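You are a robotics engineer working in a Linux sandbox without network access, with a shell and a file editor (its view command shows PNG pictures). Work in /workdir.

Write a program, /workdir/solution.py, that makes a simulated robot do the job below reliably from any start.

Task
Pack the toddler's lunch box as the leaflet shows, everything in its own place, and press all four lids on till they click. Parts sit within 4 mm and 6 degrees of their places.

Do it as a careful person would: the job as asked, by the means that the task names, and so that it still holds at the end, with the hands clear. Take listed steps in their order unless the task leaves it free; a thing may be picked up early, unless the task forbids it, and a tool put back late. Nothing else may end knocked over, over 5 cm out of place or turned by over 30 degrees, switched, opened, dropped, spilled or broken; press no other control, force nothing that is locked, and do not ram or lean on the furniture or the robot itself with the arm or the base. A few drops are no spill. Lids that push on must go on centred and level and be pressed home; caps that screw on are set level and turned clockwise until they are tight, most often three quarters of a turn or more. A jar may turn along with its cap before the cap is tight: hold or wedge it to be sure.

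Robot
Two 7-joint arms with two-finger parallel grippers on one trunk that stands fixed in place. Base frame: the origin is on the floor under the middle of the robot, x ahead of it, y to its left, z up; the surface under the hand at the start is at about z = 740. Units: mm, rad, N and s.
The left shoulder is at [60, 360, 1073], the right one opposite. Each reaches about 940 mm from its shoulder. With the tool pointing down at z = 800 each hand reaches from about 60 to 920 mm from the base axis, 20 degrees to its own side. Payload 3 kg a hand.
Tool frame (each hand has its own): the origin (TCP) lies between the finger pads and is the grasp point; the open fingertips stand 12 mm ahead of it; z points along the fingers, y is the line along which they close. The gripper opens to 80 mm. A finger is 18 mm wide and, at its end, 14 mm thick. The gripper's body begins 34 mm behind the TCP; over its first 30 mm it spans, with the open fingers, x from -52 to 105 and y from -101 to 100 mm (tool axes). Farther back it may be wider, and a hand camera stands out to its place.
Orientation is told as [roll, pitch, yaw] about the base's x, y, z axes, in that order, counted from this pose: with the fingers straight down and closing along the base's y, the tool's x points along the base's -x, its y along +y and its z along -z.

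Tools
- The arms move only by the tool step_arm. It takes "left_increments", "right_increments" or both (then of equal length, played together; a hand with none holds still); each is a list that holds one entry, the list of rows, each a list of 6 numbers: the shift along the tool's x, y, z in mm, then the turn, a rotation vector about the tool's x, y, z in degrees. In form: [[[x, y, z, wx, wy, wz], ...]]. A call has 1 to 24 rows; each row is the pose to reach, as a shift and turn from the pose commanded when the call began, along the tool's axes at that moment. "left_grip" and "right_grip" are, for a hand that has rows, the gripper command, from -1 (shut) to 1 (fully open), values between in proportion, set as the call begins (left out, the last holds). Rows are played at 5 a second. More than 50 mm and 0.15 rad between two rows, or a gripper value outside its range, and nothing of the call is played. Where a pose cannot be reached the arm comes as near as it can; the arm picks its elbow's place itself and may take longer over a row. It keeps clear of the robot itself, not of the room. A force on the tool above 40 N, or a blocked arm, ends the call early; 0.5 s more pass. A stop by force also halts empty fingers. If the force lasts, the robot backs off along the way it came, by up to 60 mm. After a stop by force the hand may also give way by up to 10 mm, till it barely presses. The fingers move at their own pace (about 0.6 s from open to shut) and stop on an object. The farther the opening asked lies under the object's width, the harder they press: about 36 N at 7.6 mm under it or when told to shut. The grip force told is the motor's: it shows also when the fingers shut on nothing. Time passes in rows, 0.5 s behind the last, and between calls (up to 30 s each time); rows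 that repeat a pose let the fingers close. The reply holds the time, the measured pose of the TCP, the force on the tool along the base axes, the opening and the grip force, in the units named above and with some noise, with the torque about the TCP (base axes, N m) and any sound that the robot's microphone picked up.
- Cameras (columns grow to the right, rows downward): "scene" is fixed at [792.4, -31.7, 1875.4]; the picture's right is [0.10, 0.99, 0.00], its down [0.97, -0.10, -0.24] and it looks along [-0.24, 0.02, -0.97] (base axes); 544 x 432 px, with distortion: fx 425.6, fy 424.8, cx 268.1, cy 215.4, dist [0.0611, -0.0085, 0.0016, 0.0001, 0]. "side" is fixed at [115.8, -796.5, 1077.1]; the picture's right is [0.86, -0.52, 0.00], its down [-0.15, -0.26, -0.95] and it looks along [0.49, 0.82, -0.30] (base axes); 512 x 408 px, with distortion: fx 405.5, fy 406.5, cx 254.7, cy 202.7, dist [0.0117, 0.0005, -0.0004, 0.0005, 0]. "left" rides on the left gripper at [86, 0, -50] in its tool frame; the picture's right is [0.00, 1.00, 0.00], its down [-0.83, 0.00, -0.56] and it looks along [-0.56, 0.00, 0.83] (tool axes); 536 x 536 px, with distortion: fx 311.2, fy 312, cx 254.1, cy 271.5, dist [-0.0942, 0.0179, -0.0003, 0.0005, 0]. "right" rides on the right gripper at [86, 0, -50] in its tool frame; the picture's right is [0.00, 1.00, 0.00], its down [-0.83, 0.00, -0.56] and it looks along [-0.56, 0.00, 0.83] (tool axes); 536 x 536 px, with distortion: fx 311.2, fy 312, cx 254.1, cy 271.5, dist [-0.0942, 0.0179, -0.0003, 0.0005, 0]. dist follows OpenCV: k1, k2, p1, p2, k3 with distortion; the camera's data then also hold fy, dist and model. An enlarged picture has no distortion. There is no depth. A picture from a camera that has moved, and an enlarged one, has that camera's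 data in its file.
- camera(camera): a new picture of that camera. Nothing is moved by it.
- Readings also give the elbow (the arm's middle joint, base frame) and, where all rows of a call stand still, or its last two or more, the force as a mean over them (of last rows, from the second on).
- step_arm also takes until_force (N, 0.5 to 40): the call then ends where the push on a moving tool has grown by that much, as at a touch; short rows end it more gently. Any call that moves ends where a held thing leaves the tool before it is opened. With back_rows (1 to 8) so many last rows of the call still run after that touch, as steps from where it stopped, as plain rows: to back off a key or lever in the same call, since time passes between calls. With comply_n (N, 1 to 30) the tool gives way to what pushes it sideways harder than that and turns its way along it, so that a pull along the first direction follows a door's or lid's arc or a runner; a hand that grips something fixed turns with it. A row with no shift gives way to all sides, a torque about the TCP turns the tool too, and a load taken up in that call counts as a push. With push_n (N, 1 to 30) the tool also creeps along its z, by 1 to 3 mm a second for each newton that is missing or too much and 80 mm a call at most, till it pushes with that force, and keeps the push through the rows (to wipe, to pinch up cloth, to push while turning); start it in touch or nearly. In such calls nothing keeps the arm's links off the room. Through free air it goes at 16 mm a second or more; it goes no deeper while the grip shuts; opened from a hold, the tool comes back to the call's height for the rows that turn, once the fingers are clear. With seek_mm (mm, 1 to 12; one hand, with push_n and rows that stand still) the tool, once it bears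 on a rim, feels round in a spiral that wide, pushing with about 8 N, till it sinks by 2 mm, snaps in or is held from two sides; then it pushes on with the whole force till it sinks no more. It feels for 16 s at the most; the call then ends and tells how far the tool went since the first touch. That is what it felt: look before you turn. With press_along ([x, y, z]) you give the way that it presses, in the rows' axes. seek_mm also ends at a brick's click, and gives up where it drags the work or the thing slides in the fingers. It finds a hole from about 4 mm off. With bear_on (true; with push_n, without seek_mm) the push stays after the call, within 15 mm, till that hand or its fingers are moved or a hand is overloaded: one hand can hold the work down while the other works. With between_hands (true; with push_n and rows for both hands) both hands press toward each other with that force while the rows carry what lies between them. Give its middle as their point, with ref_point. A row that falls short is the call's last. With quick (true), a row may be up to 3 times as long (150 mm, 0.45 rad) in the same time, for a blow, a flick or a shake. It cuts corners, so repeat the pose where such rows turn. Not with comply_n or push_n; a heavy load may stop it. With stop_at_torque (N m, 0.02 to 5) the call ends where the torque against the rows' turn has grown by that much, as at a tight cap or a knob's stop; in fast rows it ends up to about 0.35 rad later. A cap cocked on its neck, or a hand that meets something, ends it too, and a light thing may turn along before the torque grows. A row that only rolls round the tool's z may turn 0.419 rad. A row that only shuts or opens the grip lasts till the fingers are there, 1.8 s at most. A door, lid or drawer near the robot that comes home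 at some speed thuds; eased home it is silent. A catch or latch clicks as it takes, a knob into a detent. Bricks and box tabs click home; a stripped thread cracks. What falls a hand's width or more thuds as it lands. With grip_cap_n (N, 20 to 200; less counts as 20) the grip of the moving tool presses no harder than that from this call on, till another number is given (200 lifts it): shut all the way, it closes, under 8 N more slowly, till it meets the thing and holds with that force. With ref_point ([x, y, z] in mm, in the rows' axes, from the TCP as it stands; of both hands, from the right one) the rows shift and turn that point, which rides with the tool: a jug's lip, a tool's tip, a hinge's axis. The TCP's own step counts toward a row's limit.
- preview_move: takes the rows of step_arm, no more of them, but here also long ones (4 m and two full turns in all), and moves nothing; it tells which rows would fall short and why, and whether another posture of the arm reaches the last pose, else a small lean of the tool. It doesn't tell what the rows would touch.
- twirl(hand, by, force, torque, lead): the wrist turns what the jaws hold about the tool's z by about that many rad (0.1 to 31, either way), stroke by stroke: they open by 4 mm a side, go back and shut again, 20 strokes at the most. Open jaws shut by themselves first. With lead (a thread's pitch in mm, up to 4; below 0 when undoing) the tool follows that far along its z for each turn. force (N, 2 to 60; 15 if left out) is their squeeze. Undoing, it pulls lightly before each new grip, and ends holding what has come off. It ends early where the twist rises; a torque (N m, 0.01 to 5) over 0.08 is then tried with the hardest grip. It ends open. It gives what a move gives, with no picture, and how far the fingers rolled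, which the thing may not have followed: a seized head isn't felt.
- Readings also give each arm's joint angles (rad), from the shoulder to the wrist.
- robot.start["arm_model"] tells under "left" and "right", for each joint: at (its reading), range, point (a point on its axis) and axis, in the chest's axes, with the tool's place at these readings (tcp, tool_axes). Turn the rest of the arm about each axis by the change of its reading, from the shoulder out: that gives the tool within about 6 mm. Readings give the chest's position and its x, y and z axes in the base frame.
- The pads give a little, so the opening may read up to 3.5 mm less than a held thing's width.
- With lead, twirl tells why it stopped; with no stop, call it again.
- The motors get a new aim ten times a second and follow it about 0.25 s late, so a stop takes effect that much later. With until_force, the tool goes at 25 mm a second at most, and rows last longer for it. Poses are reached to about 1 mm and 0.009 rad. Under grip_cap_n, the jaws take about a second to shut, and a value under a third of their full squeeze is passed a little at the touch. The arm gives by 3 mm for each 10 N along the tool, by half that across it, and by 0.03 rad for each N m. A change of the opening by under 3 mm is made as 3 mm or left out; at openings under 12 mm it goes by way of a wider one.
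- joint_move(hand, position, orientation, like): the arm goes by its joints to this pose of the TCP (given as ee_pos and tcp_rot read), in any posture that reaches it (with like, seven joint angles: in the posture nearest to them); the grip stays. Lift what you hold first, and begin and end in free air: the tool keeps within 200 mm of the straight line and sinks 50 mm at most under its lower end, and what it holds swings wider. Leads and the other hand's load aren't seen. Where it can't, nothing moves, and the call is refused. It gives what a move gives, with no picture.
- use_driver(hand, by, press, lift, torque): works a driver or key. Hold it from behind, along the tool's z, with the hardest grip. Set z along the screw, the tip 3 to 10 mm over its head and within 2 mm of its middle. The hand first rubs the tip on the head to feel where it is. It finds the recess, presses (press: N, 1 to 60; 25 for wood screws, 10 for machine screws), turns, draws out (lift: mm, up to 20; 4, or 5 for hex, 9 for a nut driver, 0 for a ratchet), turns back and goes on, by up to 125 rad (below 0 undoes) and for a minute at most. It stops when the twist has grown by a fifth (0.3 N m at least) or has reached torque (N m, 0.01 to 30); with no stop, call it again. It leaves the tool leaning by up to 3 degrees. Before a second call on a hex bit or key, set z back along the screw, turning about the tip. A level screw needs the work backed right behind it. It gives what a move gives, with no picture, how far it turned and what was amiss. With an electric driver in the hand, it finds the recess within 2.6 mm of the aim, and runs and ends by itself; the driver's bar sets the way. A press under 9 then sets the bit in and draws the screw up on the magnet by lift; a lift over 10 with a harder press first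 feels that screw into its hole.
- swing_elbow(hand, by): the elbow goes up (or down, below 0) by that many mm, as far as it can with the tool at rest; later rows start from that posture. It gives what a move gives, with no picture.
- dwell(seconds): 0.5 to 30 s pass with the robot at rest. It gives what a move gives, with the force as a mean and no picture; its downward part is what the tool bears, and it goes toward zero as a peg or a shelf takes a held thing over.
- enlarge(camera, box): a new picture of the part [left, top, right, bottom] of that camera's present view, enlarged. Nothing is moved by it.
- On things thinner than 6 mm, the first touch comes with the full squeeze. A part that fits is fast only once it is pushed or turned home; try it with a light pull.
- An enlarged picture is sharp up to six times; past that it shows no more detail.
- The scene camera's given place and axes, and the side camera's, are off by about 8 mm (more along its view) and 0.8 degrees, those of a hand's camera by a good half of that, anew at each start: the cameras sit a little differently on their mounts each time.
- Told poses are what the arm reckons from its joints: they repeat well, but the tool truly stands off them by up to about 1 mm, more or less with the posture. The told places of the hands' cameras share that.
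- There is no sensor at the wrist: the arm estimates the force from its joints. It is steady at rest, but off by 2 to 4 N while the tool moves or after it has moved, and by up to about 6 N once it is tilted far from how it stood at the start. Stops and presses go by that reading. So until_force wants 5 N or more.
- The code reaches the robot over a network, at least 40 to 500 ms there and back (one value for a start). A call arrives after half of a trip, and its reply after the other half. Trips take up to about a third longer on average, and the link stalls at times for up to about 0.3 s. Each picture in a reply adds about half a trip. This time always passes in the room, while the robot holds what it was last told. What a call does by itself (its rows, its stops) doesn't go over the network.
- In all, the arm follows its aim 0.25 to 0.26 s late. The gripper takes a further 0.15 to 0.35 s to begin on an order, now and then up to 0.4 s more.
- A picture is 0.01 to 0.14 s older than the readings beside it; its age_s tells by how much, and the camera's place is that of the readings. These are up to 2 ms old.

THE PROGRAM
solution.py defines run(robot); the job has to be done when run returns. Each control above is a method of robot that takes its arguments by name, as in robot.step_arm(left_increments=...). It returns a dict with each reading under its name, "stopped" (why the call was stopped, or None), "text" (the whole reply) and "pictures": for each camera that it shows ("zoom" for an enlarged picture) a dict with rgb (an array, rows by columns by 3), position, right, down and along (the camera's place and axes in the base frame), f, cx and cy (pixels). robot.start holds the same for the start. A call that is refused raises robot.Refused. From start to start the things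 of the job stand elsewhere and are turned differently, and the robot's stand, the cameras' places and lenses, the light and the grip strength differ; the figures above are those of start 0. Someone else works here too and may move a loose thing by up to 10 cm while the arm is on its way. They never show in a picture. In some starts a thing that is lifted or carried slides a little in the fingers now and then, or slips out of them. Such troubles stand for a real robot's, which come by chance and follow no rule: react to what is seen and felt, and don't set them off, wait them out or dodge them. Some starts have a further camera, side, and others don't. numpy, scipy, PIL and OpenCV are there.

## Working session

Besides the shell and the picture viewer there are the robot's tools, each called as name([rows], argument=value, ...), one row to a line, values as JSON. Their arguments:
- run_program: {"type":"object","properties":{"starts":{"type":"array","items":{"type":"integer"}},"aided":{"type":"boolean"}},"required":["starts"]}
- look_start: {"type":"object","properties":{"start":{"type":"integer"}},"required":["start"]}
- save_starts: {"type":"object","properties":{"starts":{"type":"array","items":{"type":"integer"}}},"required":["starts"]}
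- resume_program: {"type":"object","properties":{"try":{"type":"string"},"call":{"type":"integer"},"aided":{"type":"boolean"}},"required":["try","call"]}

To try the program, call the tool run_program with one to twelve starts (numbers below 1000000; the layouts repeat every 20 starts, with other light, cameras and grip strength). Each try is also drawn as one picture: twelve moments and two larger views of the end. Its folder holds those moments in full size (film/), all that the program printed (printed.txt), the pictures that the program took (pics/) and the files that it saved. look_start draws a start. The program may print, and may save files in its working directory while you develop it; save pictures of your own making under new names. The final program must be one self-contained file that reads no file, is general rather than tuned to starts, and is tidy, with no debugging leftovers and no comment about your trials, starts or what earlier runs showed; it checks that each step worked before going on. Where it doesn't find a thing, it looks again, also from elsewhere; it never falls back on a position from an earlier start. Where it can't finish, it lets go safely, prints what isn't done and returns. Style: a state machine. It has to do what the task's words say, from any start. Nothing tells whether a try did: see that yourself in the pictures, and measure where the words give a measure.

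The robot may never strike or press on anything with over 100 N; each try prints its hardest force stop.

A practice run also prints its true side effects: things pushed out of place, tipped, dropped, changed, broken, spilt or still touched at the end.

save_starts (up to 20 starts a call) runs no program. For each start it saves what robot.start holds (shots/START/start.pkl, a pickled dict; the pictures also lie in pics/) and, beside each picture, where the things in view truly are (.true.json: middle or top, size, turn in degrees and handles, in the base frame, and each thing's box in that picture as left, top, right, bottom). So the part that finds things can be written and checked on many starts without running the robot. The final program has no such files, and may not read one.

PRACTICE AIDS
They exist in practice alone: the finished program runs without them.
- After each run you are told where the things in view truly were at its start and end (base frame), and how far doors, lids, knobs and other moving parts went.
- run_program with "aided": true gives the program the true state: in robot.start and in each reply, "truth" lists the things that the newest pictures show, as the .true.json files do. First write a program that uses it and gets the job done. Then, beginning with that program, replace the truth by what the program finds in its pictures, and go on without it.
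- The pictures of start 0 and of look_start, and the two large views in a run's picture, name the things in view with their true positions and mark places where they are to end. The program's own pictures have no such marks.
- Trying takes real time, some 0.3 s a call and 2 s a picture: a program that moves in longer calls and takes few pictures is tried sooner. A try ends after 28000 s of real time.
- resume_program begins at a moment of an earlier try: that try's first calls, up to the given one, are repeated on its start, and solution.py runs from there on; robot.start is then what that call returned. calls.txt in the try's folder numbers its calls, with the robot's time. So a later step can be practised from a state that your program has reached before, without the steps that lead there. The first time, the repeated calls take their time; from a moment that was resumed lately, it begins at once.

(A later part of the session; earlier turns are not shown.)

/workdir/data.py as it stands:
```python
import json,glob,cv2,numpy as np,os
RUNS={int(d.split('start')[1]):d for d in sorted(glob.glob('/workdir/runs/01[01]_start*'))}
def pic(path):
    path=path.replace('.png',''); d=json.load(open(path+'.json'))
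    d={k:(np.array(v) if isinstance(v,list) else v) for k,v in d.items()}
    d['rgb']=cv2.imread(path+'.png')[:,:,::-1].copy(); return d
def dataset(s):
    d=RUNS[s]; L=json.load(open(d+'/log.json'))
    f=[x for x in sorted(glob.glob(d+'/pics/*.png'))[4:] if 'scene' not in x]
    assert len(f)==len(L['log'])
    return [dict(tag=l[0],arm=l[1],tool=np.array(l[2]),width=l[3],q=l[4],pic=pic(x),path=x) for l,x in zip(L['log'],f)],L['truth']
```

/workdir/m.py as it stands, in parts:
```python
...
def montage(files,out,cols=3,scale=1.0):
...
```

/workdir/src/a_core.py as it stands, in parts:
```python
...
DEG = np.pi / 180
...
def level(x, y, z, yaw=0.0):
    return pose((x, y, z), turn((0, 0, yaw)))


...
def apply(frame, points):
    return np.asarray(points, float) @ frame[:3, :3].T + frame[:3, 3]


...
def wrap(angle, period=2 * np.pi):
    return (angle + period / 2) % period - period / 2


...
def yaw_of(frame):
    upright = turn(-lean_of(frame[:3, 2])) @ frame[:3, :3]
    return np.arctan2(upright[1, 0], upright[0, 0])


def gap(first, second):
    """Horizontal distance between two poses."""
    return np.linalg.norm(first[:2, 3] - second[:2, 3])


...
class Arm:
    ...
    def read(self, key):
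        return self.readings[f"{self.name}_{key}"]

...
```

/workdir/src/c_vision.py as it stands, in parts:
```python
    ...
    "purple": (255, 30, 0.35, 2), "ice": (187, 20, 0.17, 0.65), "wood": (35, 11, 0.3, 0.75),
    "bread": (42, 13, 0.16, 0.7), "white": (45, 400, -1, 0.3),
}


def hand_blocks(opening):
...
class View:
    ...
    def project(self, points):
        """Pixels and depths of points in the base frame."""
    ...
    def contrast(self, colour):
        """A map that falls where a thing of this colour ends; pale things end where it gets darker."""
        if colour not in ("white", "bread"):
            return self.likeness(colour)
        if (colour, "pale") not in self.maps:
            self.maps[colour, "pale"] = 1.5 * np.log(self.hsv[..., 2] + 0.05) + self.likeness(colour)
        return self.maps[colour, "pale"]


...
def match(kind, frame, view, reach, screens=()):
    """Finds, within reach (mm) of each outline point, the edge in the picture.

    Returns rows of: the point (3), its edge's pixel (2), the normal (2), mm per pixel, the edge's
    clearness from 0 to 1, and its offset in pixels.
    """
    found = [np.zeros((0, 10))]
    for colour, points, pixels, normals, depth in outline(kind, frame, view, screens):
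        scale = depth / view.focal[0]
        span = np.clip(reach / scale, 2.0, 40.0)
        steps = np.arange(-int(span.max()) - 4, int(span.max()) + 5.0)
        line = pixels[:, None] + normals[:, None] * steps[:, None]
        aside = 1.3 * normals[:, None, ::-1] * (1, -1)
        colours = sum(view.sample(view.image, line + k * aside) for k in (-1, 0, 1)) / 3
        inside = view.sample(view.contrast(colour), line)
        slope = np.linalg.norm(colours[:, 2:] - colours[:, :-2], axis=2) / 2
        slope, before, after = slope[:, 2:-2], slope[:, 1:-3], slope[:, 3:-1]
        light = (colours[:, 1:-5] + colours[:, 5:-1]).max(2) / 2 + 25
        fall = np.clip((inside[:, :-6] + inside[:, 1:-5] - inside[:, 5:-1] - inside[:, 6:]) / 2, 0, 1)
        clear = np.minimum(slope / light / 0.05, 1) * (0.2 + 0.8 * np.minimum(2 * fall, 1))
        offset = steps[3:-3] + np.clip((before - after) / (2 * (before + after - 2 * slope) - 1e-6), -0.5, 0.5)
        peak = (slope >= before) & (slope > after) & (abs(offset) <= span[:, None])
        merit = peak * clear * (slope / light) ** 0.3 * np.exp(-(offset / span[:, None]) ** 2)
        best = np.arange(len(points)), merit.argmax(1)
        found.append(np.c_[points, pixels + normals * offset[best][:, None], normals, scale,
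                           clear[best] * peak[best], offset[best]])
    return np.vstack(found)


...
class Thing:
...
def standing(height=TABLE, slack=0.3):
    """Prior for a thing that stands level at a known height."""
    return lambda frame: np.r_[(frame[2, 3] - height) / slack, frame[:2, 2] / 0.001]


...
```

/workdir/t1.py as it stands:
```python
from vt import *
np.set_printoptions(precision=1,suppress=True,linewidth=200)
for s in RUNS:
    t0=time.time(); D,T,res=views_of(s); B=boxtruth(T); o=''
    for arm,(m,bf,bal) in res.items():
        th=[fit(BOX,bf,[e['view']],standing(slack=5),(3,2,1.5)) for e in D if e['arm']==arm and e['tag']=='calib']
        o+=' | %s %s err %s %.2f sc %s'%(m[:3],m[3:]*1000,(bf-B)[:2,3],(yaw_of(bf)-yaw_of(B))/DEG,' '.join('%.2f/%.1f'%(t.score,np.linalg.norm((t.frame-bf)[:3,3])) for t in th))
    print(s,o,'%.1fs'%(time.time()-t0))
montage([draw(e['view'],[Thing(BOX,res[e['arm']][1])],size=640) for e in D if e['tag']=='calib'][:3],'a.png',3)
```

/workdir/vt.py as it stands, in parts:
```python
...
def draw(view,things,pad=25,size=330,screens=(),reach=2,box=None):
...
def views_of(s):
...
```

View /workdir/a.png

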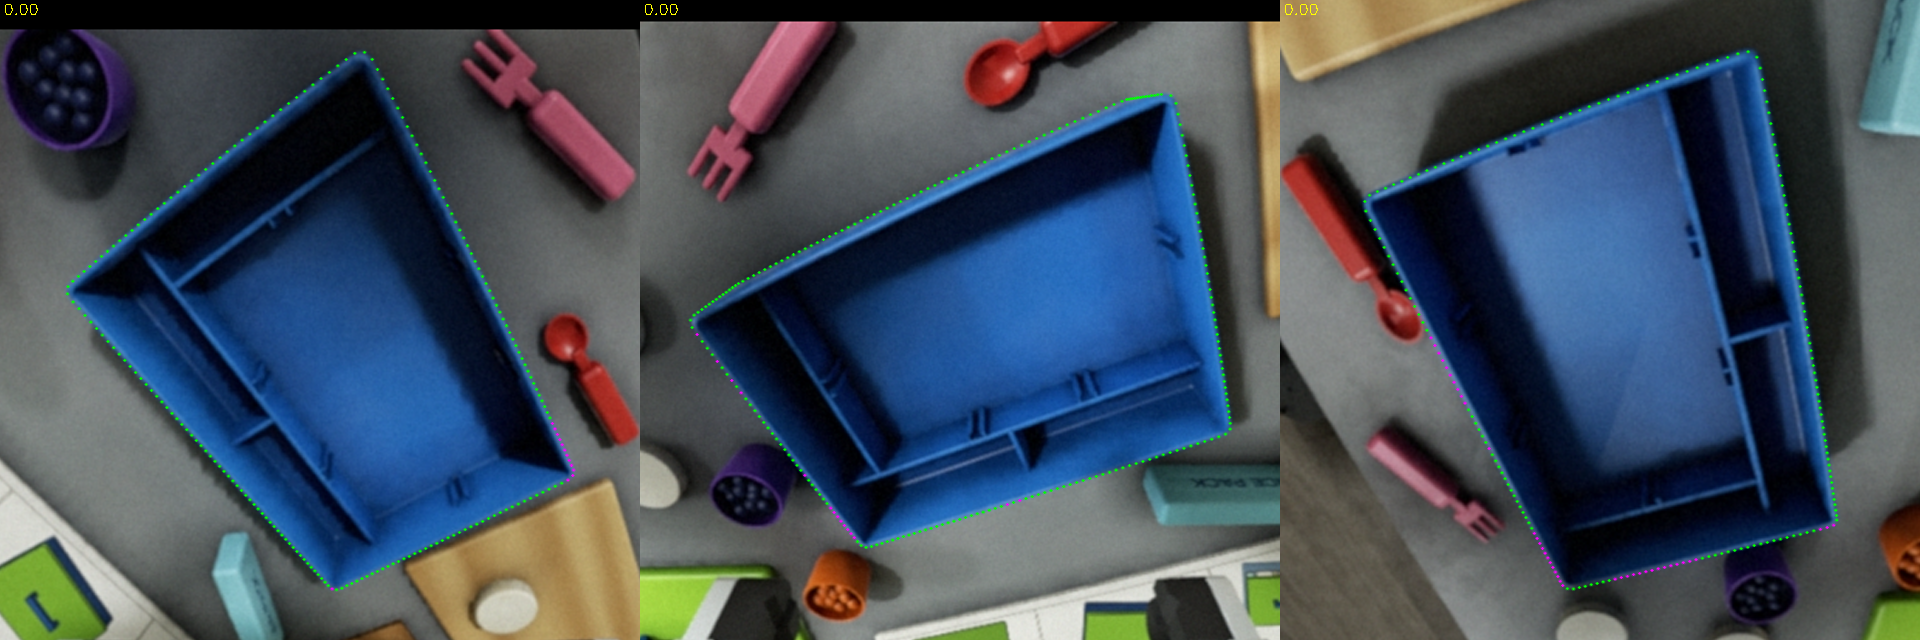

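View /workdir/start0/pics/000_scene.png

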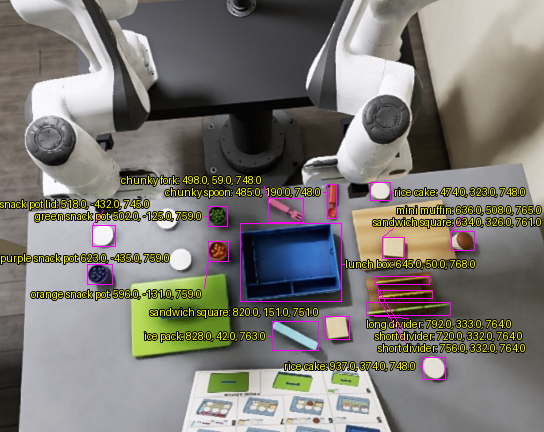

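```bash
cd /workdir && python3 t1.py; python3 -c "
from data import *
D,T=dataset(20)
for t in T: print(t)
print(D[0]['pic'].keys(), {k:v for k,v in D[0]['pic'].items() if k!='rgb'})
"
```

```text
26  | [ 1.2  3.1 -1.2] [-3.8  3.1  1.1] err [-1.8  0. ] -0.20 sc 0.92/0.1 0.88/0.4 0.78/0.9 | [-0.   1.1 -2.3] [ 6.3 -2.5 -0.3] err [0.1 0.3] -0.74 sc 0.86/0.3 0.93/0.3 0.84/0.5 1.2s
20  | [ 0.5  2.2 -1.4] [4.  6.8 4.8] err [-1.8 -1.2] -0.02 sc 0.95/0.2 0.98/0.2 0.84/0.6 | [ 0.3 -1.3 -4.8] [-4.2  2.3  1.2] err [-0.3 -0.1] -0.32 sc 0.87/0.7 0.90/0.2 0.79/0.2 1.1s
21  | [-1.7 -0.5 -1.2] [ 1.7 -2.8 -1.1] err [-0.4  0.6] -0.81 sc 0.99/0.1 0.94/0.1 0.74/0.3 | [ 2.3  3.  -4.4] [-1.   1.8  0.4] err [ 0.6 -0.1] -0.51 sc 0.98/1.2 0.87/0.4 0.91/0.6 0.9s
22  | [ 2.9 -1.1  4.4] [-8.3 -8.2  1.3] err [-1.7  1.2] -1.01 sc 0.96/0.7 0.98/0.1 0.91/2.0 | [1.2 5.1 3.1] [-1.6  2.   3.2] err [0.6 2. ] -0.35 sc 0.89/1.6 0.84/1.4 0.89/0.4 0.9s
23  | [ 8.4  4.3 -9.3] [ 3.1  6.  -1.4] err [ 0.4 -0.8] 0.04 sc 0.96/1.0 0.96/0.3 0.97/2.4 | [-1.7  6.8 -1.1] [6.8 1.8 2.2] err [0.3 0. ] -0.19 sc 0.90/1.2 0.97/1.0 0.99/0.4 0.9s
24  | [-0.1  6.4 -8.7] [ 5.1 -2.6 -2.4] err [-0.2 -1.2] -0.14 sc 0.93/1.4 0.95/0.4 0.95/2.5 | [ 3.5  0.  -3.4] [4.6 1.5 0.6] err [-0.2  0.6] -0.75 sc 0.75/0.4 0.97/0.2 0.96/0.4 0.9s
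25  | [-3.6 -4.3  1.8] [3.4 0.5 4.7] err [1.8 0.4] -0.32 sc 0.94/0.2 0.99/0.4 0.93/3.1 | [-1.8 -1.8  5.6] [-6.8  0.8  2.8] err [ 0.4 -0.1] -0.13 sc 0.84/0.4 0.96/0.3 0.92/1.5 0.9s
27  | [-0.2  4.1 -1.8] [-3.8  1.6  0.4] err [ 1.  -0.7] -0.05 sc 0.93/0.4 1.00/0.2 0.79/0.4 | [ 2.2 -4.1  2.9] [-5.  -3.2 -3.3] err [ 0.4 -0.4] -0.77 sc 0.93/0.2 0.91/0.3 0.85/0.2 0.9s
28  | [ 2.6 -1.7 -1.2] [-1.1  0.9 -0.7] err [ 1.2 -1. ] 0.54 sc 0.96/0.1 0.93/0.1 0.94/3.7 | [ 0.3 -3.1  6.6] [-7.4 -0.4 -3.9] err [ 0.5 -1.4] 0.60 sc 0.83/0.8 0.99/0.4 0.88/2.2 1.0s
29  | [-4.8  0.2  4.7] [-1.   0.4  2.8] err [2.4 0.2] 0.51 sc 1.00/0.7 0.93/0.2 0.93/2.0 | [-0.5 -0.2 -1.2] [-2.3  0.5 -1.2] err [0.3 0.3] -0.65 sc 0.94/3.7 0.91/0.1 0.79/0.2 0.9s
31  | [ 1.6 -2.4  7.9] [-1.2  3.7 -0.1] err [ 0.9 -0.2] -0.89 sc 0.91/0.3 0.99/0.3 0.95/1.6 | [-3.4 -0.1 -1.6] [ 4.7 -0.1  1.9] err [-0.  -0.1] -1.03 sc 0.75/0.6 0.95/0.2 0.97/1.5 0.9s
34  | [ 2.7  5.8 -1.7] [-0.5 -2.3 -1.6] err [0.3 1.9] -0.57 sc 0.95/0.9 0.99/0.9 0.95/3.3 | [4.8 4.5 5.2] [-6.   0.4 -1.2] err [0.4 1.5] -0.26 sc 0.93/1.2 0.98/0.8 0.90/0.7 0.9s
38  | [ 1.3  2.3 -6.7] [0.2 5.5 0.9] err [-0.2 -0.8] -0.18 sc 0.94/0.2 0.93/0.5 0.82/0.6 | [-3.1  3.5 -6.8] [ 1.4 -6.5 -3.1] err [-0.7  0.1] -0.63 sc 0.90/1.7 0.86/0.2 0.85/0.3 1.0s
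{'name': 'lunch box', 'centre': [645.0, 50.0, 768.0], 'size': [238.0, 172.0, 56.0], 'yaw': -90.0, 'tilt': 0, 'foot_top_z': [740.0, 796.0]}
{'name': 'long divider', 'centre': [792.0, 333.0, 764.0], 'size': [201.0, 4.0, 36.0], 'yaw': -90.0, 'tilt': 0, 'foot_top_z': [746.0, 782.0]}
{'name': 'short divider', 'centre': [720.0, 332.0, 764.0], 'size': [128.0, 4.0, 36.0], 'yaw': -90.0, 'tilt': 0, 'foot_top_z': [746.0, 782.0]}
{'name': 'short divider', 'centre': [756.0, 332.0, 764.0], 'size': [128.0, 4.0, 36.0], 'yaw': -90.0, 'tilt': 0, 'foot_top_z': [746.0, 782.0]}
{'name': 'purple snack pot', 'centre': [623.0, -435.0, 759.0], 'size': [50.0, 50.0, 38.0], 'yaw': -27.0, 'tilt': 0, 'foot_top_z': [740.0, 778.0]}
{'name': 'green snack pot', 'centre': [502.0, -125.0, 759.0], 'size': [50.0, 50.0, 38.0], 'yaw': -134.0, 'tilt': 0, 'foot_top_z': [740.0, 778.0]}
{'name': 'orange snack pot', 'centre': [596.0, -131.0, 759.0], 'size': [50.0, 50.0, 38.0], 'yaw': 84.0, 'tilt': 0, 'foot_top_z': [740.0, 778.0]}
{'name': 'sandwich square', 'centre': [634.0, 326.0, 761.0], 'size': [50.0, 50.0, 22.0], 'yaw': 79.0, 'tilt': 0, 'foot_top_z': [750.0, 772.0]}
{'name': 'rice cake', 'centre': [474.0, 323.0, 748.0], 'size': [50.0, 50.0, 16.0], 'yaw': 4.0, 'tilt': 0, 'foot_top_z': [740.0, 756.0]}
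{'name': 'sandwich square', 'centre': [820.0, 151.0, 751.0], 'size': [50.0, 50.0, 22.0], 'yaw': -89.0, 'tilt': 0, 'foot_top_z': [740.0, 762.0]}
{'name': 'rice cake', 'centre': [937.0, 374.0, 748.0], 'size': [50.0, 50.0, 16.0], 'yaw': -171.0, 'tilt': 0, 'foot_top_z': [740.0, 756.0]}
{'name': 'mini muffin', 'centre': [636.0, 508.0, 765.0], 'size': [50.0, 50.0, 41.0], 'yaw': 100.0, 'tilt': 20, 'foot_top_z': [736.0, 794.0]}
{'name': 'ice pack', 'centre': [828.0, 42.0, 763.0], 'size': [118.0, 20.0, 46.0], 'yaw': 57.0, 'tilt': 0, 'foot_top_z': [740.0, 786.0]}
{'name': 'chunky spoon', 'centre': [485.0, 190.0, 748.0], 'size': [105.0, 23.0, 16.0], 'yaw': -11.0, 'tilt': 0, 'foot_top_z': [740.0, 756.0]}
{'name': 'chunky fork', 'centre': [498.0, 59.0, 748.0], 'size': [104.0, 22.0, 16.0], 'yaw': 54.0, 'tilt': 0, 'foot_top_z': [740.0, 756.0]}
{'name': 'snack pot lid', 'centre': [518.0, -432.0, 745.0], 'size': [57.0, 57.0, 11.0], 'yaw': -78.0, 'tilt': 0, 'foot_top_z': [740.0, 751.0]}
dict_keys(['position', 'right', 'down', 'along', 'f', 'cx', 'cy', 'fy', 'dist', 'model', 'age_s', 'rgb']) {'position': array([ 447.5,  420.5, 1129.7]), 'right': array([ 1.3e-03,  1.0e+00, -5.0e-04]), 'down': array([ 8.273e-01, -7.000e-04,  5.618e-01]), 'along': array([ 0.5618, -0.0012, -0.8273]), 'f': 311.2, 'cx': 254.1, 'cy': 271.5, 'fy': 312.0, 'dist': array([-0.0942,  0.0179, -0.0003,  0.0005,  0.    ]), 'model': 'radial', 'age_s': 0.034}
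```

```bash
cd /workdir && cat > t2.py <<'EOF'
from vt import *
D,T,res=views_of(38)
E=[e for e in D if e['tag']=='calib']
ims=[]
for e in E[1:3]:
    v=e['view']; bf=res[e['arm']][1]
    for c in [(-86,119,56),(-86,-119,56),(86,119,56),(86,-119,56)]:
        p=v.project(apply(bf,[c]))[0][0]
        im=draw(v,[Thing(BOX,bf)],size=400,box=(p[0],p[1],28)); ims.append(cv2.convertScaleAbs(im,alpha=1.6))
montage(ims,'a.png',4)
EOF
python3 t2.py
```

```text
(no output)
```

View /workdir/a.png

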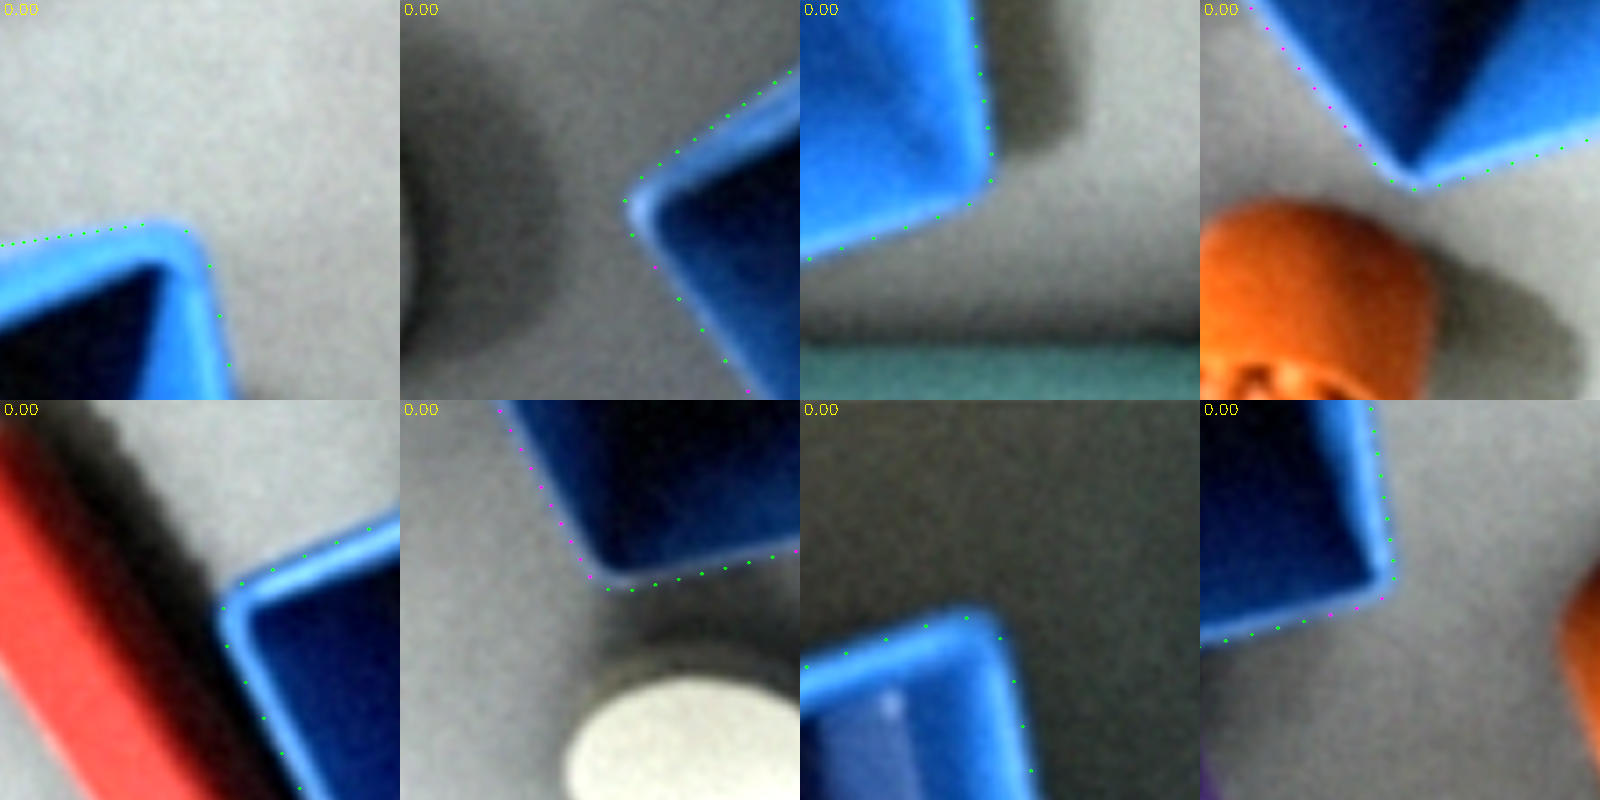

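```bash
cd /workdir && python3 - <<'EOF'
s=open('src/c_vision.py').read()
s=s.replace("""        slope = np.linalg.norm(colours[:, 2:] - colours[:, :-2], axis=2) / 2
""","""        change = (colours[:, 2:] - colours[:, :-2]) / 2
        if colour not in PALE:
            change -= 0.85 * change.mean(2, keepdims=True)
        slope = np.linalg.norm(change, axis=2)
""")
s=s.replace('''    "bread": (42, 13, 0.16, 0.7), "white": (45, 400, -1, 0.3),
}
''','''    "bread": (42, 13, 0.16, 0.7), "white": (45, 400, -1, 0.3),
}
PALE = ("white", "bread")
''')
s=s.replace('if colour not in ("white", "bread"):','if colour not in PALE:')
s=s.replace("slope / light / 0.05","slope / light / 0.035")
open('src/c_vision.py','w').write(s)
EOF
python3 t1.py
cat > t3.py <<'EOF'
from vt import *
np.set_printoptions(precision=2,suppress=True,linewidth=200)
# mean edge offset (mm) of the box outline by edge class and by view
from collections import defaultdict
acc=defaultdict(list)
for s in RUNS:
    D,T,res=views_of(s)
    for k,e in enumerate([e for e in D if e['tag']=='calib']):
        m=match(BOX,res[e['arm']][1],e['view'],2.5); m=m[m[:,8]>.6]
        for r in m:
            side=('u+' if r[0]>0 else 'u-') if abs(r[0])>84 else ('v+' if r[1]>0 else 'v-')
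            acc[(k,side,'top' if r[2]>50 else 'bot' if r[2]<5 else 'mid')].append(r[9]*r[7])
for k in sorted(acc): print(k,len(acc[k]),'%.2f +- %.2f'%(np.median(acc[k]),np.std(acc[k])))
EOF
python3 t3.py
```

```text
26  | [ 1.2  2.8 -1.3] [-5.5  3.1  0.4] err [-1.6  0.1] -0.19 sc 1.00/0.2 0.99/0.6 0.98/0.7 | [-0.2  1.5 -2.3] [ 7.7 -1.9  0.8] err [0.1 0.2] -0.78 sc 0.99/0.3 0.99/0.4 0.98/0.3 1.2s
20  | [ 0.5  2.1 -1.4] [3.5 6.9 4.6] err [-1.7 -1.1] -0.02 sc 1.00/0.2 1.00/0.4 1.00/0.5 | [-0.4 -1.5 -4.6] [-4.5  4.6  3. ] err [-0.4 -0.1] -0.35 sc 1.00/0.6 1.00/0.4 1.00/0.2 1.1s
21  | [-1.3 -0.4 -1.2] [ 1.8 -3.7 -2.1] err [-0.2  0.7] -0.81 sc 1.00/0.2 1.00/0.2 1.00/0.1 | [ 1.8  3.7 -4.1] [1.8 4.2 2. ] err [ 0.5 -0.3] -0.54 sc 1.00/0.1 1.00/0.2 1.00/0.2 0.9s
22  | [ 1.7 -0.7  4.6] [-6.6 -2.2 -3.6] err [-1.5  1.2] -0.61 sc 1.00/0.4 0.98/0.1 0.96/0.4 | [0.6 2.3 3.8] [-7.7  6.1  1.7] err [-0.2  1.6] -0.23 sc 0.98/0.2 0.99/0.3 0.99/0.2 0.9s
23  | [ 7.4  2.1 -9.1] [-3.   9.9  3.6] err [ 0.2 -0.6] -0.12 sc 0.99/0.4 1.00/0.5 1.00/0.2 | [ 0.3  3.5 -0.5] [-1.1 -1.7 -2.9] err [-0.5 -0.3] -0.11 sc 1.00/0.2 1.00/0.3 1.00/0.3 0.9s
24  | [-1.   3.1 -8.1] [-2.9  2.1  0.9] err [-0.6 -1. ] -0.12 sc 1.00/0.3 0.99/0.6 0.99/0.4 | [ 4.3 -2.1 -2.7] [ 0.1 -0.4 -0.3] err [-0.7  0.2] -0.78 sc 1.00/0.4 1.00/0.5 1.00/0.3 1.0s
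25  | [-3.7 -4.2  1.9] [3.9 0.7 5.4] err [1.8 0.4] -0.37 sc 1.00/0.2 1.00/0.4 1.00/0.2 | [-2.1 -2.6  5.9] [-7.7  2.8  2.8] err [ 0.2 -0.4] -0.12 sc 1.00/0.2 1.00/0.1 1.00/0.1 1.0s
27  | [-0.4  4.6 -1.7] [-2.7  2.1  0.4] err [ 1.1 -0.7] -0.07 sc 1.00/0.3 1.00/0.3 1.00/0.3 | [ 2.1 -3.7  3. ] [-3.1 -2.9 -3.4] err [ 0.4 -0.5] -0.77 sc 1.00/0.4 1.00/0.3 1.00/0.2 0.9s
28  | [ 2.4 -1.7 -1.2] [-1.4  1.4  0.5] err [ 1.4 -0.9] 0.46 sc 0.99/0.2 0.99/0.2 0.98/0.3 | [ 0.3 -4.1  6.8] [-9.6  0.3 -4.1] err [ 0.2 -1.4] 0.55 sc 1.00/0.3 1.00/0.4 1.00/0.3 0.9s
29  | [-4.9 -1.9  4.8] [-6.4  1.   5.9] err [2.1 0.2] 0.39 sc 1.00/0.4 1.00/0.4 1.00/0.3 | [-0.4 -0.1 -1.3] [-2.   1.  -2.9] err [0.3 0.2] -0.60 sc 1.00/0.2 0.99/0.2 0.99/0.2 1.0s
31  | [ 1.9 -2.3  7.9] [-1.1  2.2  1.5] err [ 1.  -0.1] -1.06 sc 1.00/0.5 0.99/0.1 1.00/0.3 | [-2.8 -1.1 -1.5] [ 2.3 -1.7  1.3] err [-0.2 -0.2] -1.08 sc 1.00/0.3 0.99/0.3 1.00/0.1 1.1s
34  | [ 2.   3.3 -1.6] [-7.6  0.6 -0.5] err [0.2 1.9] -0.47 sc 1.00/0.5 1.00/0.4 0.99/0.2 | [5.2 4.7 5.4] [-4.8 -0.1 -2. ] err [0.4 1.3] -0.24 sc 1.00/0.4 1.00/0.1 1.00/0.4 1.0s
38  | [ 1.3  2.2 -6.7] [-1.1  5.7  0.2] err [-0.  -0.7] -0.14 sc 1.00/0.2 0.99/0.7 0.99/0.6 | [-3.9  3.6 -6.8] [ 2.  -3.9  0.2] err [-0.7  0. ] -0.76 sc 1.00/0.2 1.00/0.2 1.00/0.1 1.2s
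(0, 'u+', 'top') 766 -0.04 +- 0.18
(0, 'u-', 'top') 770 0.21 +- 0.14
(0, 'v+', 'top') 546 -0.06 +- 0.22
(0, 'v-', 'top') 534 0.09 +- 0.10
(1, 'u+', 'top') 767 -0.18 +- 0.21
(1, 'u-', 'bot') 769 -0.61 +- 0.26
(1, 'u-', 'mid') 289 -0.08 +- 0.20
(1, 'u-', 'top') 71 0.10 +- 0.13
(1, 'v+', 'top') 544 -0.01 +- 0.11
(1, 'v-', 'top') 546 0.12 +- 0.26
(2, 'u+', 'top') 761 -0.05 +- 0.11
(2, 'u-', 'top') 779 0.11 +- 0.29
(2, 'v+', 'top') 536 0.16 +- 0.13
(2, 'v-', 'top') 546 -0.05 +- 0.42
(3, 'u+', 'top') 765 -0.10 +- 0.17
(3, 'u-', 'top') 775 0.09 +- 0.19
(3, 'v+', 'top') 536 0.13 +- 0.17
(3, 'v-', 'top') 546 0.07 +- 0.39
(4, 'u+', 'top') 767 -0.12 +- 0.16
(4, 'u-', 'bot') 768 -0.31 +- 0.20
(4, 'u-', 'mid') 287 -0.04 +- 0.18
(4, 'u-', 'top') 71 0.15 +- 0.21
(4, 'v+', 'top') 546 0.02 +- 0.20
(4, 'v-', 'top') 542 0.03 +- 0.16
(5, 'u+', 'top') 768 -0.03 +- 0.16
(5, 'u-', 'top') 765 0.13 +- 0.25
(5, 'v+', 'top') 553 -0.03 +- 0.27
(5, 'v-', 'top') 547 0.11 +- 0.12
```

```bash
cd /workdir && cat >> vt.py <<'EOF'
KINDS={'long divider':LONG_DIVIDER,'short divider':SHORT_DIVIDER,'purple snack pot':PURPLE_POT,'green snack pot':GREEN_POT,'orange snack pot':ORANGE_POT,
 'sandwich square':SANDWICH,'rice cake':RICE_CAKE,'mini muffin':MUFFIN,'ice pack':ICE_PACK,'chunky spoon':SPOON,'chunky fork':FORK,'snack pot lid':POT_LID,'lunch box':BOX}
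def tframe(t):
    k=KINDS[t['name']]; return level(*t['centre'][:2],t['centre'][2]-k.size[2]/2,t['yaw']*DEG)
EOF
cat > t4.py <<'EOF'
from vt import *
import sys
np.set_printoptions(precision=1,suppress=True,linewidth=200)
ims=[]
for s in [20,21,24,25]:
    D,T,res=views_of(s)
    for name in sys.argv[1:]:
        t=[t for t in T if t['name']==name][0]; k=KINDS[name]
        if t['tilt']: continue
        f=tframe(t); V=[e['view'] for e in D if e['tag']==name]
        V=sorted(V,key=lambda v:gap(v.tool,f))[:1]
        h=round((f[2,3]-740)/2)*2+740
        th=max([fit(k,f@level(0,0,0,a),V,standing(h)) for a in ([0,np.pi] if k.symmetry==1 else [0])],key=lambda t:t.score)
        print(s,name,(th.frame-f)[:3,3],'%.1f'%(wrap(yaw_of(th.frame)-yaw_of(f),np.pi)/DEG),'%.2f'%th.score)
        ims.append(draw(V[0],[th],size=400))
montage(ims,'a.png',5)
EOF
python3 t4.py 'sandwich square' 'rice cake' 'mini muffin' 'snack pot lid' 'purple snack pot' 
```

```text
20 sandwich square [-1.7 -0.8 -0.2] -0.1 0.73
20 rice cake [-1.6 -0.3  0.1] 4.4 0.94
20 snack pot lid [-0.   0.1  0.4] 1.1 0.93
20 purple snack pot [ 0.2  0.3 -0. ] 26.6 0.59
21 sandwich square [ 0.4  0.8 -0. ] -1.0 0.91
21 rice cake [-0.   1.3  0.2] -4.2 0.95
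21 mini muffin [-0.1  1.5  0.4] 2.6 0.79
21 snack pot lid [ 0.3 -0.1  0.5] -2.6 0.94
21 purple snack pot [ 0.7 -0.2 -0. ] -2.6 0.58
24 rice cake [-0.8 -1.3  0. ] -10.1 0.80
24 mini muffin [-0.8 -1.7  0.3] -0.2 0.89
24 snack pot lid [-0.9  1.   0.5] 0.8 0.94
24 purple snack pot [-0.7  0.5 -0. ] 12.2 0.59
25 sandwich square [ 1.7  1.6 -0.2] -0.6 0.95
25 mini muffin [1.9 1.1 0.1] 8.3 0.89
25 snack pot lid [ 0.2 -0.3  0.4] 6.4 0.95
25 purple snack pot [ 3.5  0.6 -0. ] 25.6 0.71
```

View /workdir/a.png

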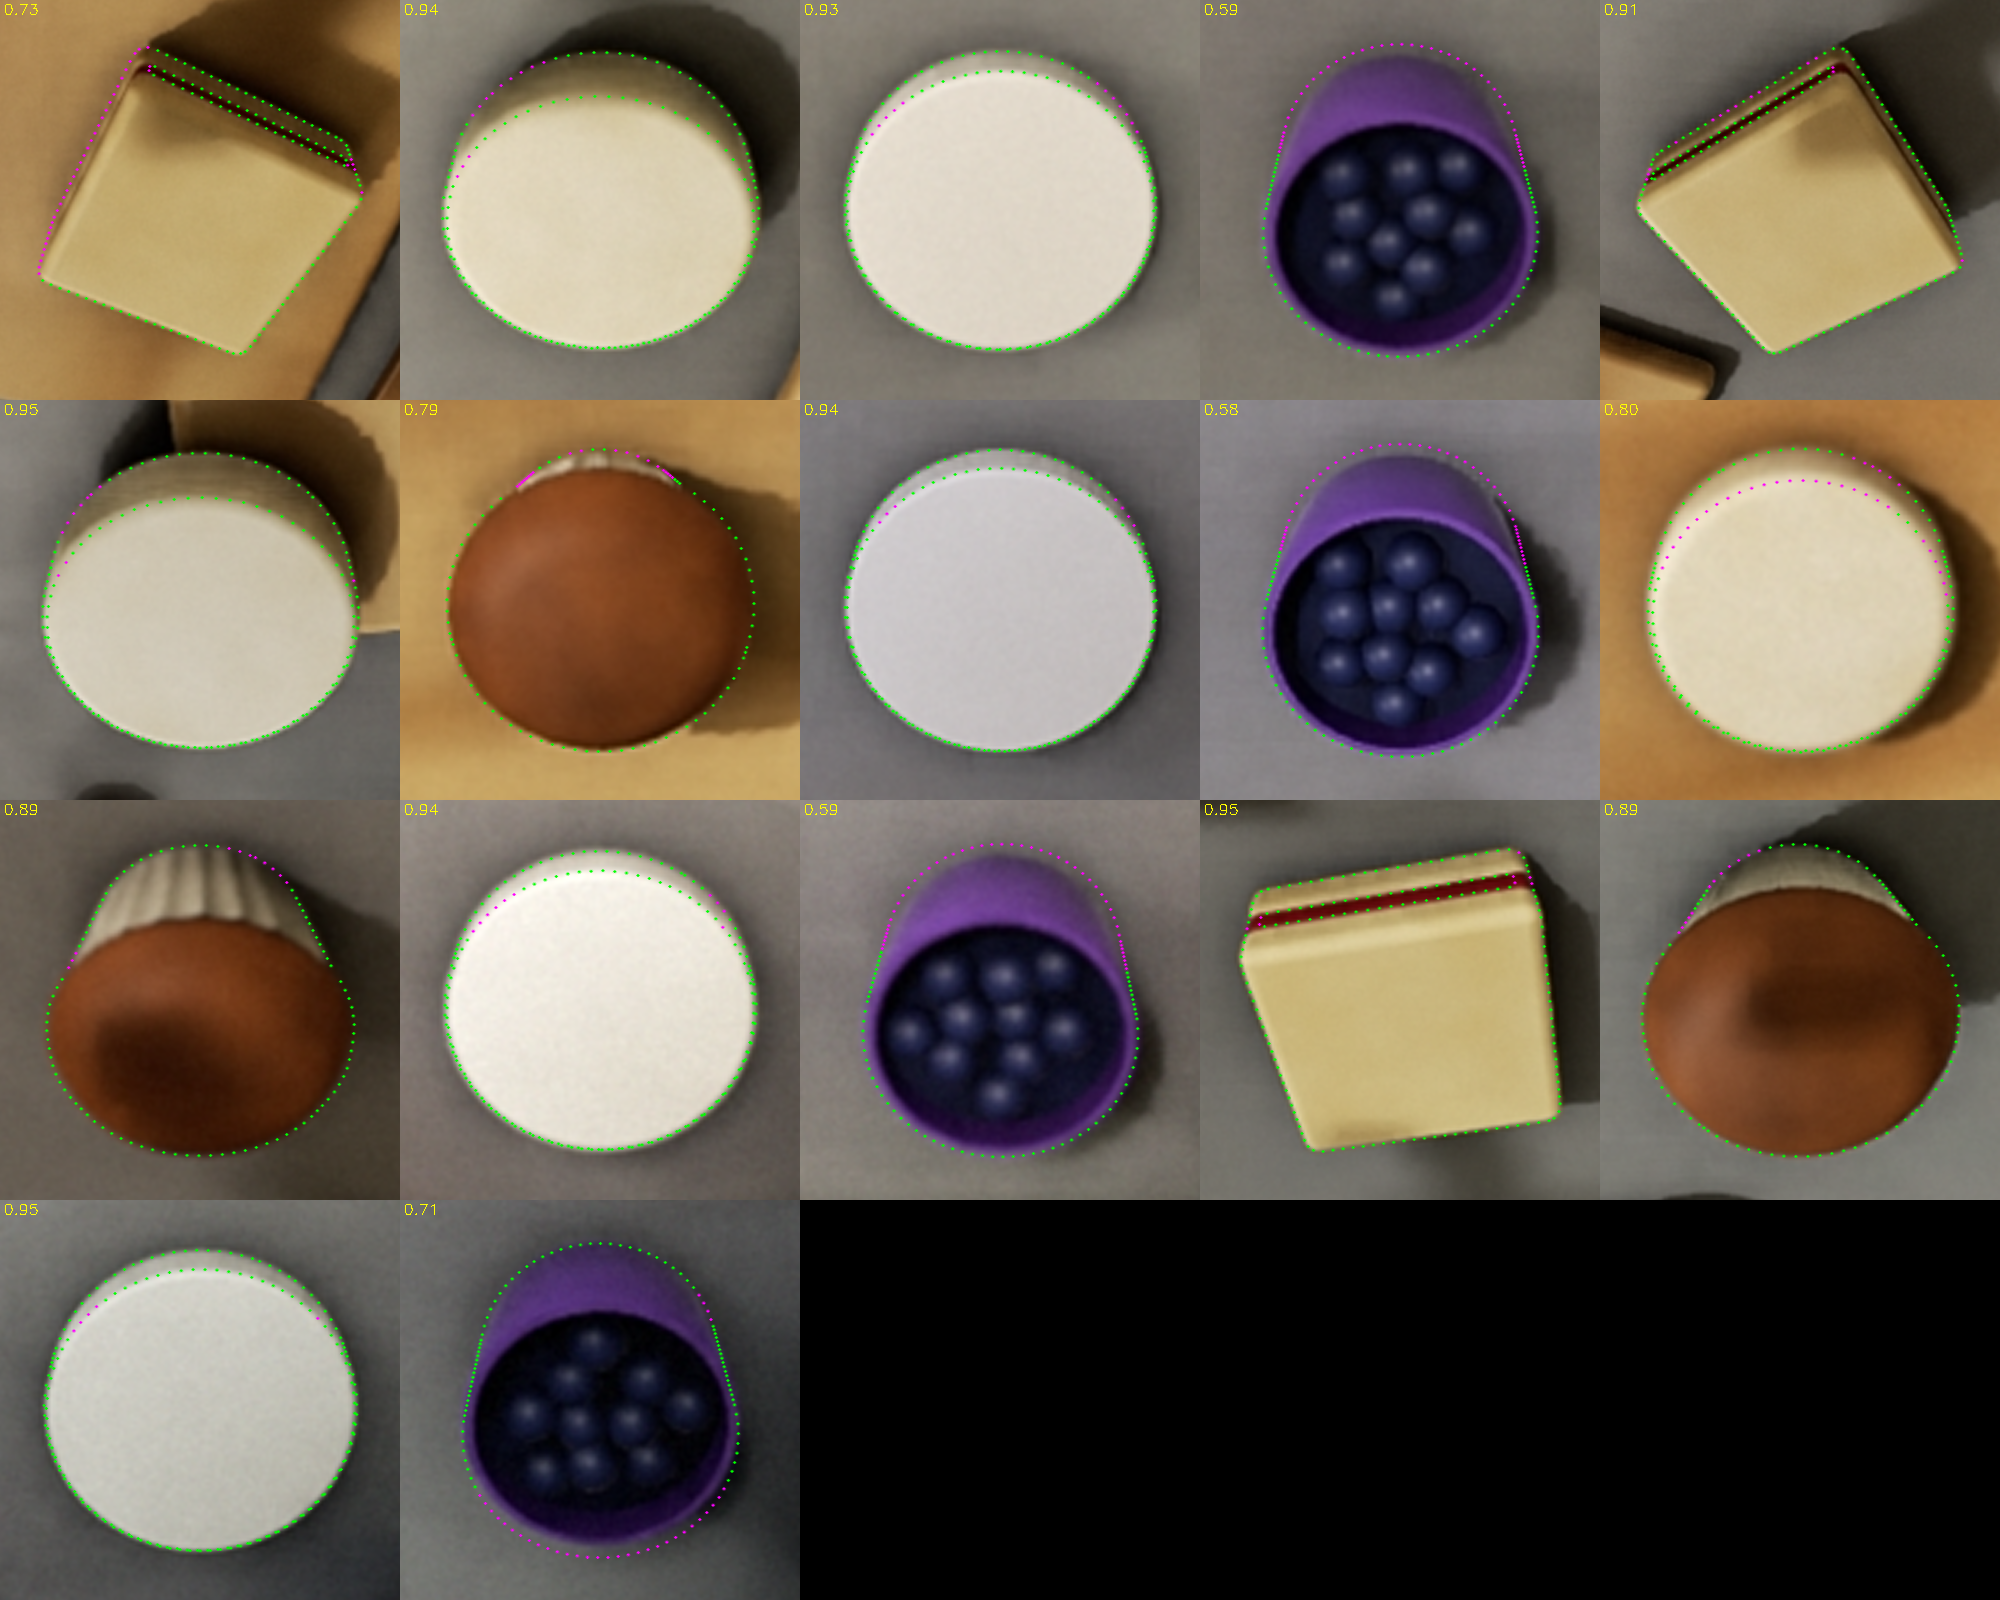

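```bash
cd /workdir && sed -i 's/for s in \[20,21,24,25\]/for s in [20,24,25]/' t4.py && python3 t4.py 'long divider' 'ice pack' 'chunky spoon' 'chunky fork' 'orange snack pot' 
```

```text
20 long divider [-0.7 -1.5 -0. ] 0.4 0.76
20 ice pack [-0.4  0.2 -0.1] -0.3 0.98
20 chunky spoon [-0.7 -1.   0. ] 0.3 0.68
20 chunky fork [0.2 0.1 0. ] -0.3 0.67
20 orange snack pot [ 0.1  0.4 -0. ] -2.6 0.60
24 long divider [-0.5 -0.4 -0. ] -0.0 0.76
24 ice pack [-0.4  0.5 -0.1] -0.3 0.99
24 chunky spoon [-1.8 -2.1 -0. ] 0.0 0.70
24 chunky fork [-1.7 -0.2 -0. ] -0.8 0.83
24 orange snack pot [ 1.5  1.3 -0.1] -12.4 0.72
25 long divider [ 1.9  1.4 -0. ] -0.8 0.77
25 ice pack [ 0.4  0.  -0. ] -0.4 0.96
25 chunky spoon [ 1.4 -0.7 -0. ] -0.6 0.76
25 chunky fork [-0.   0.2 -0. ] 0.9 0.61
25 orange snack pot [ 0.4 -0.  -0.1] 0.5 0.59
```

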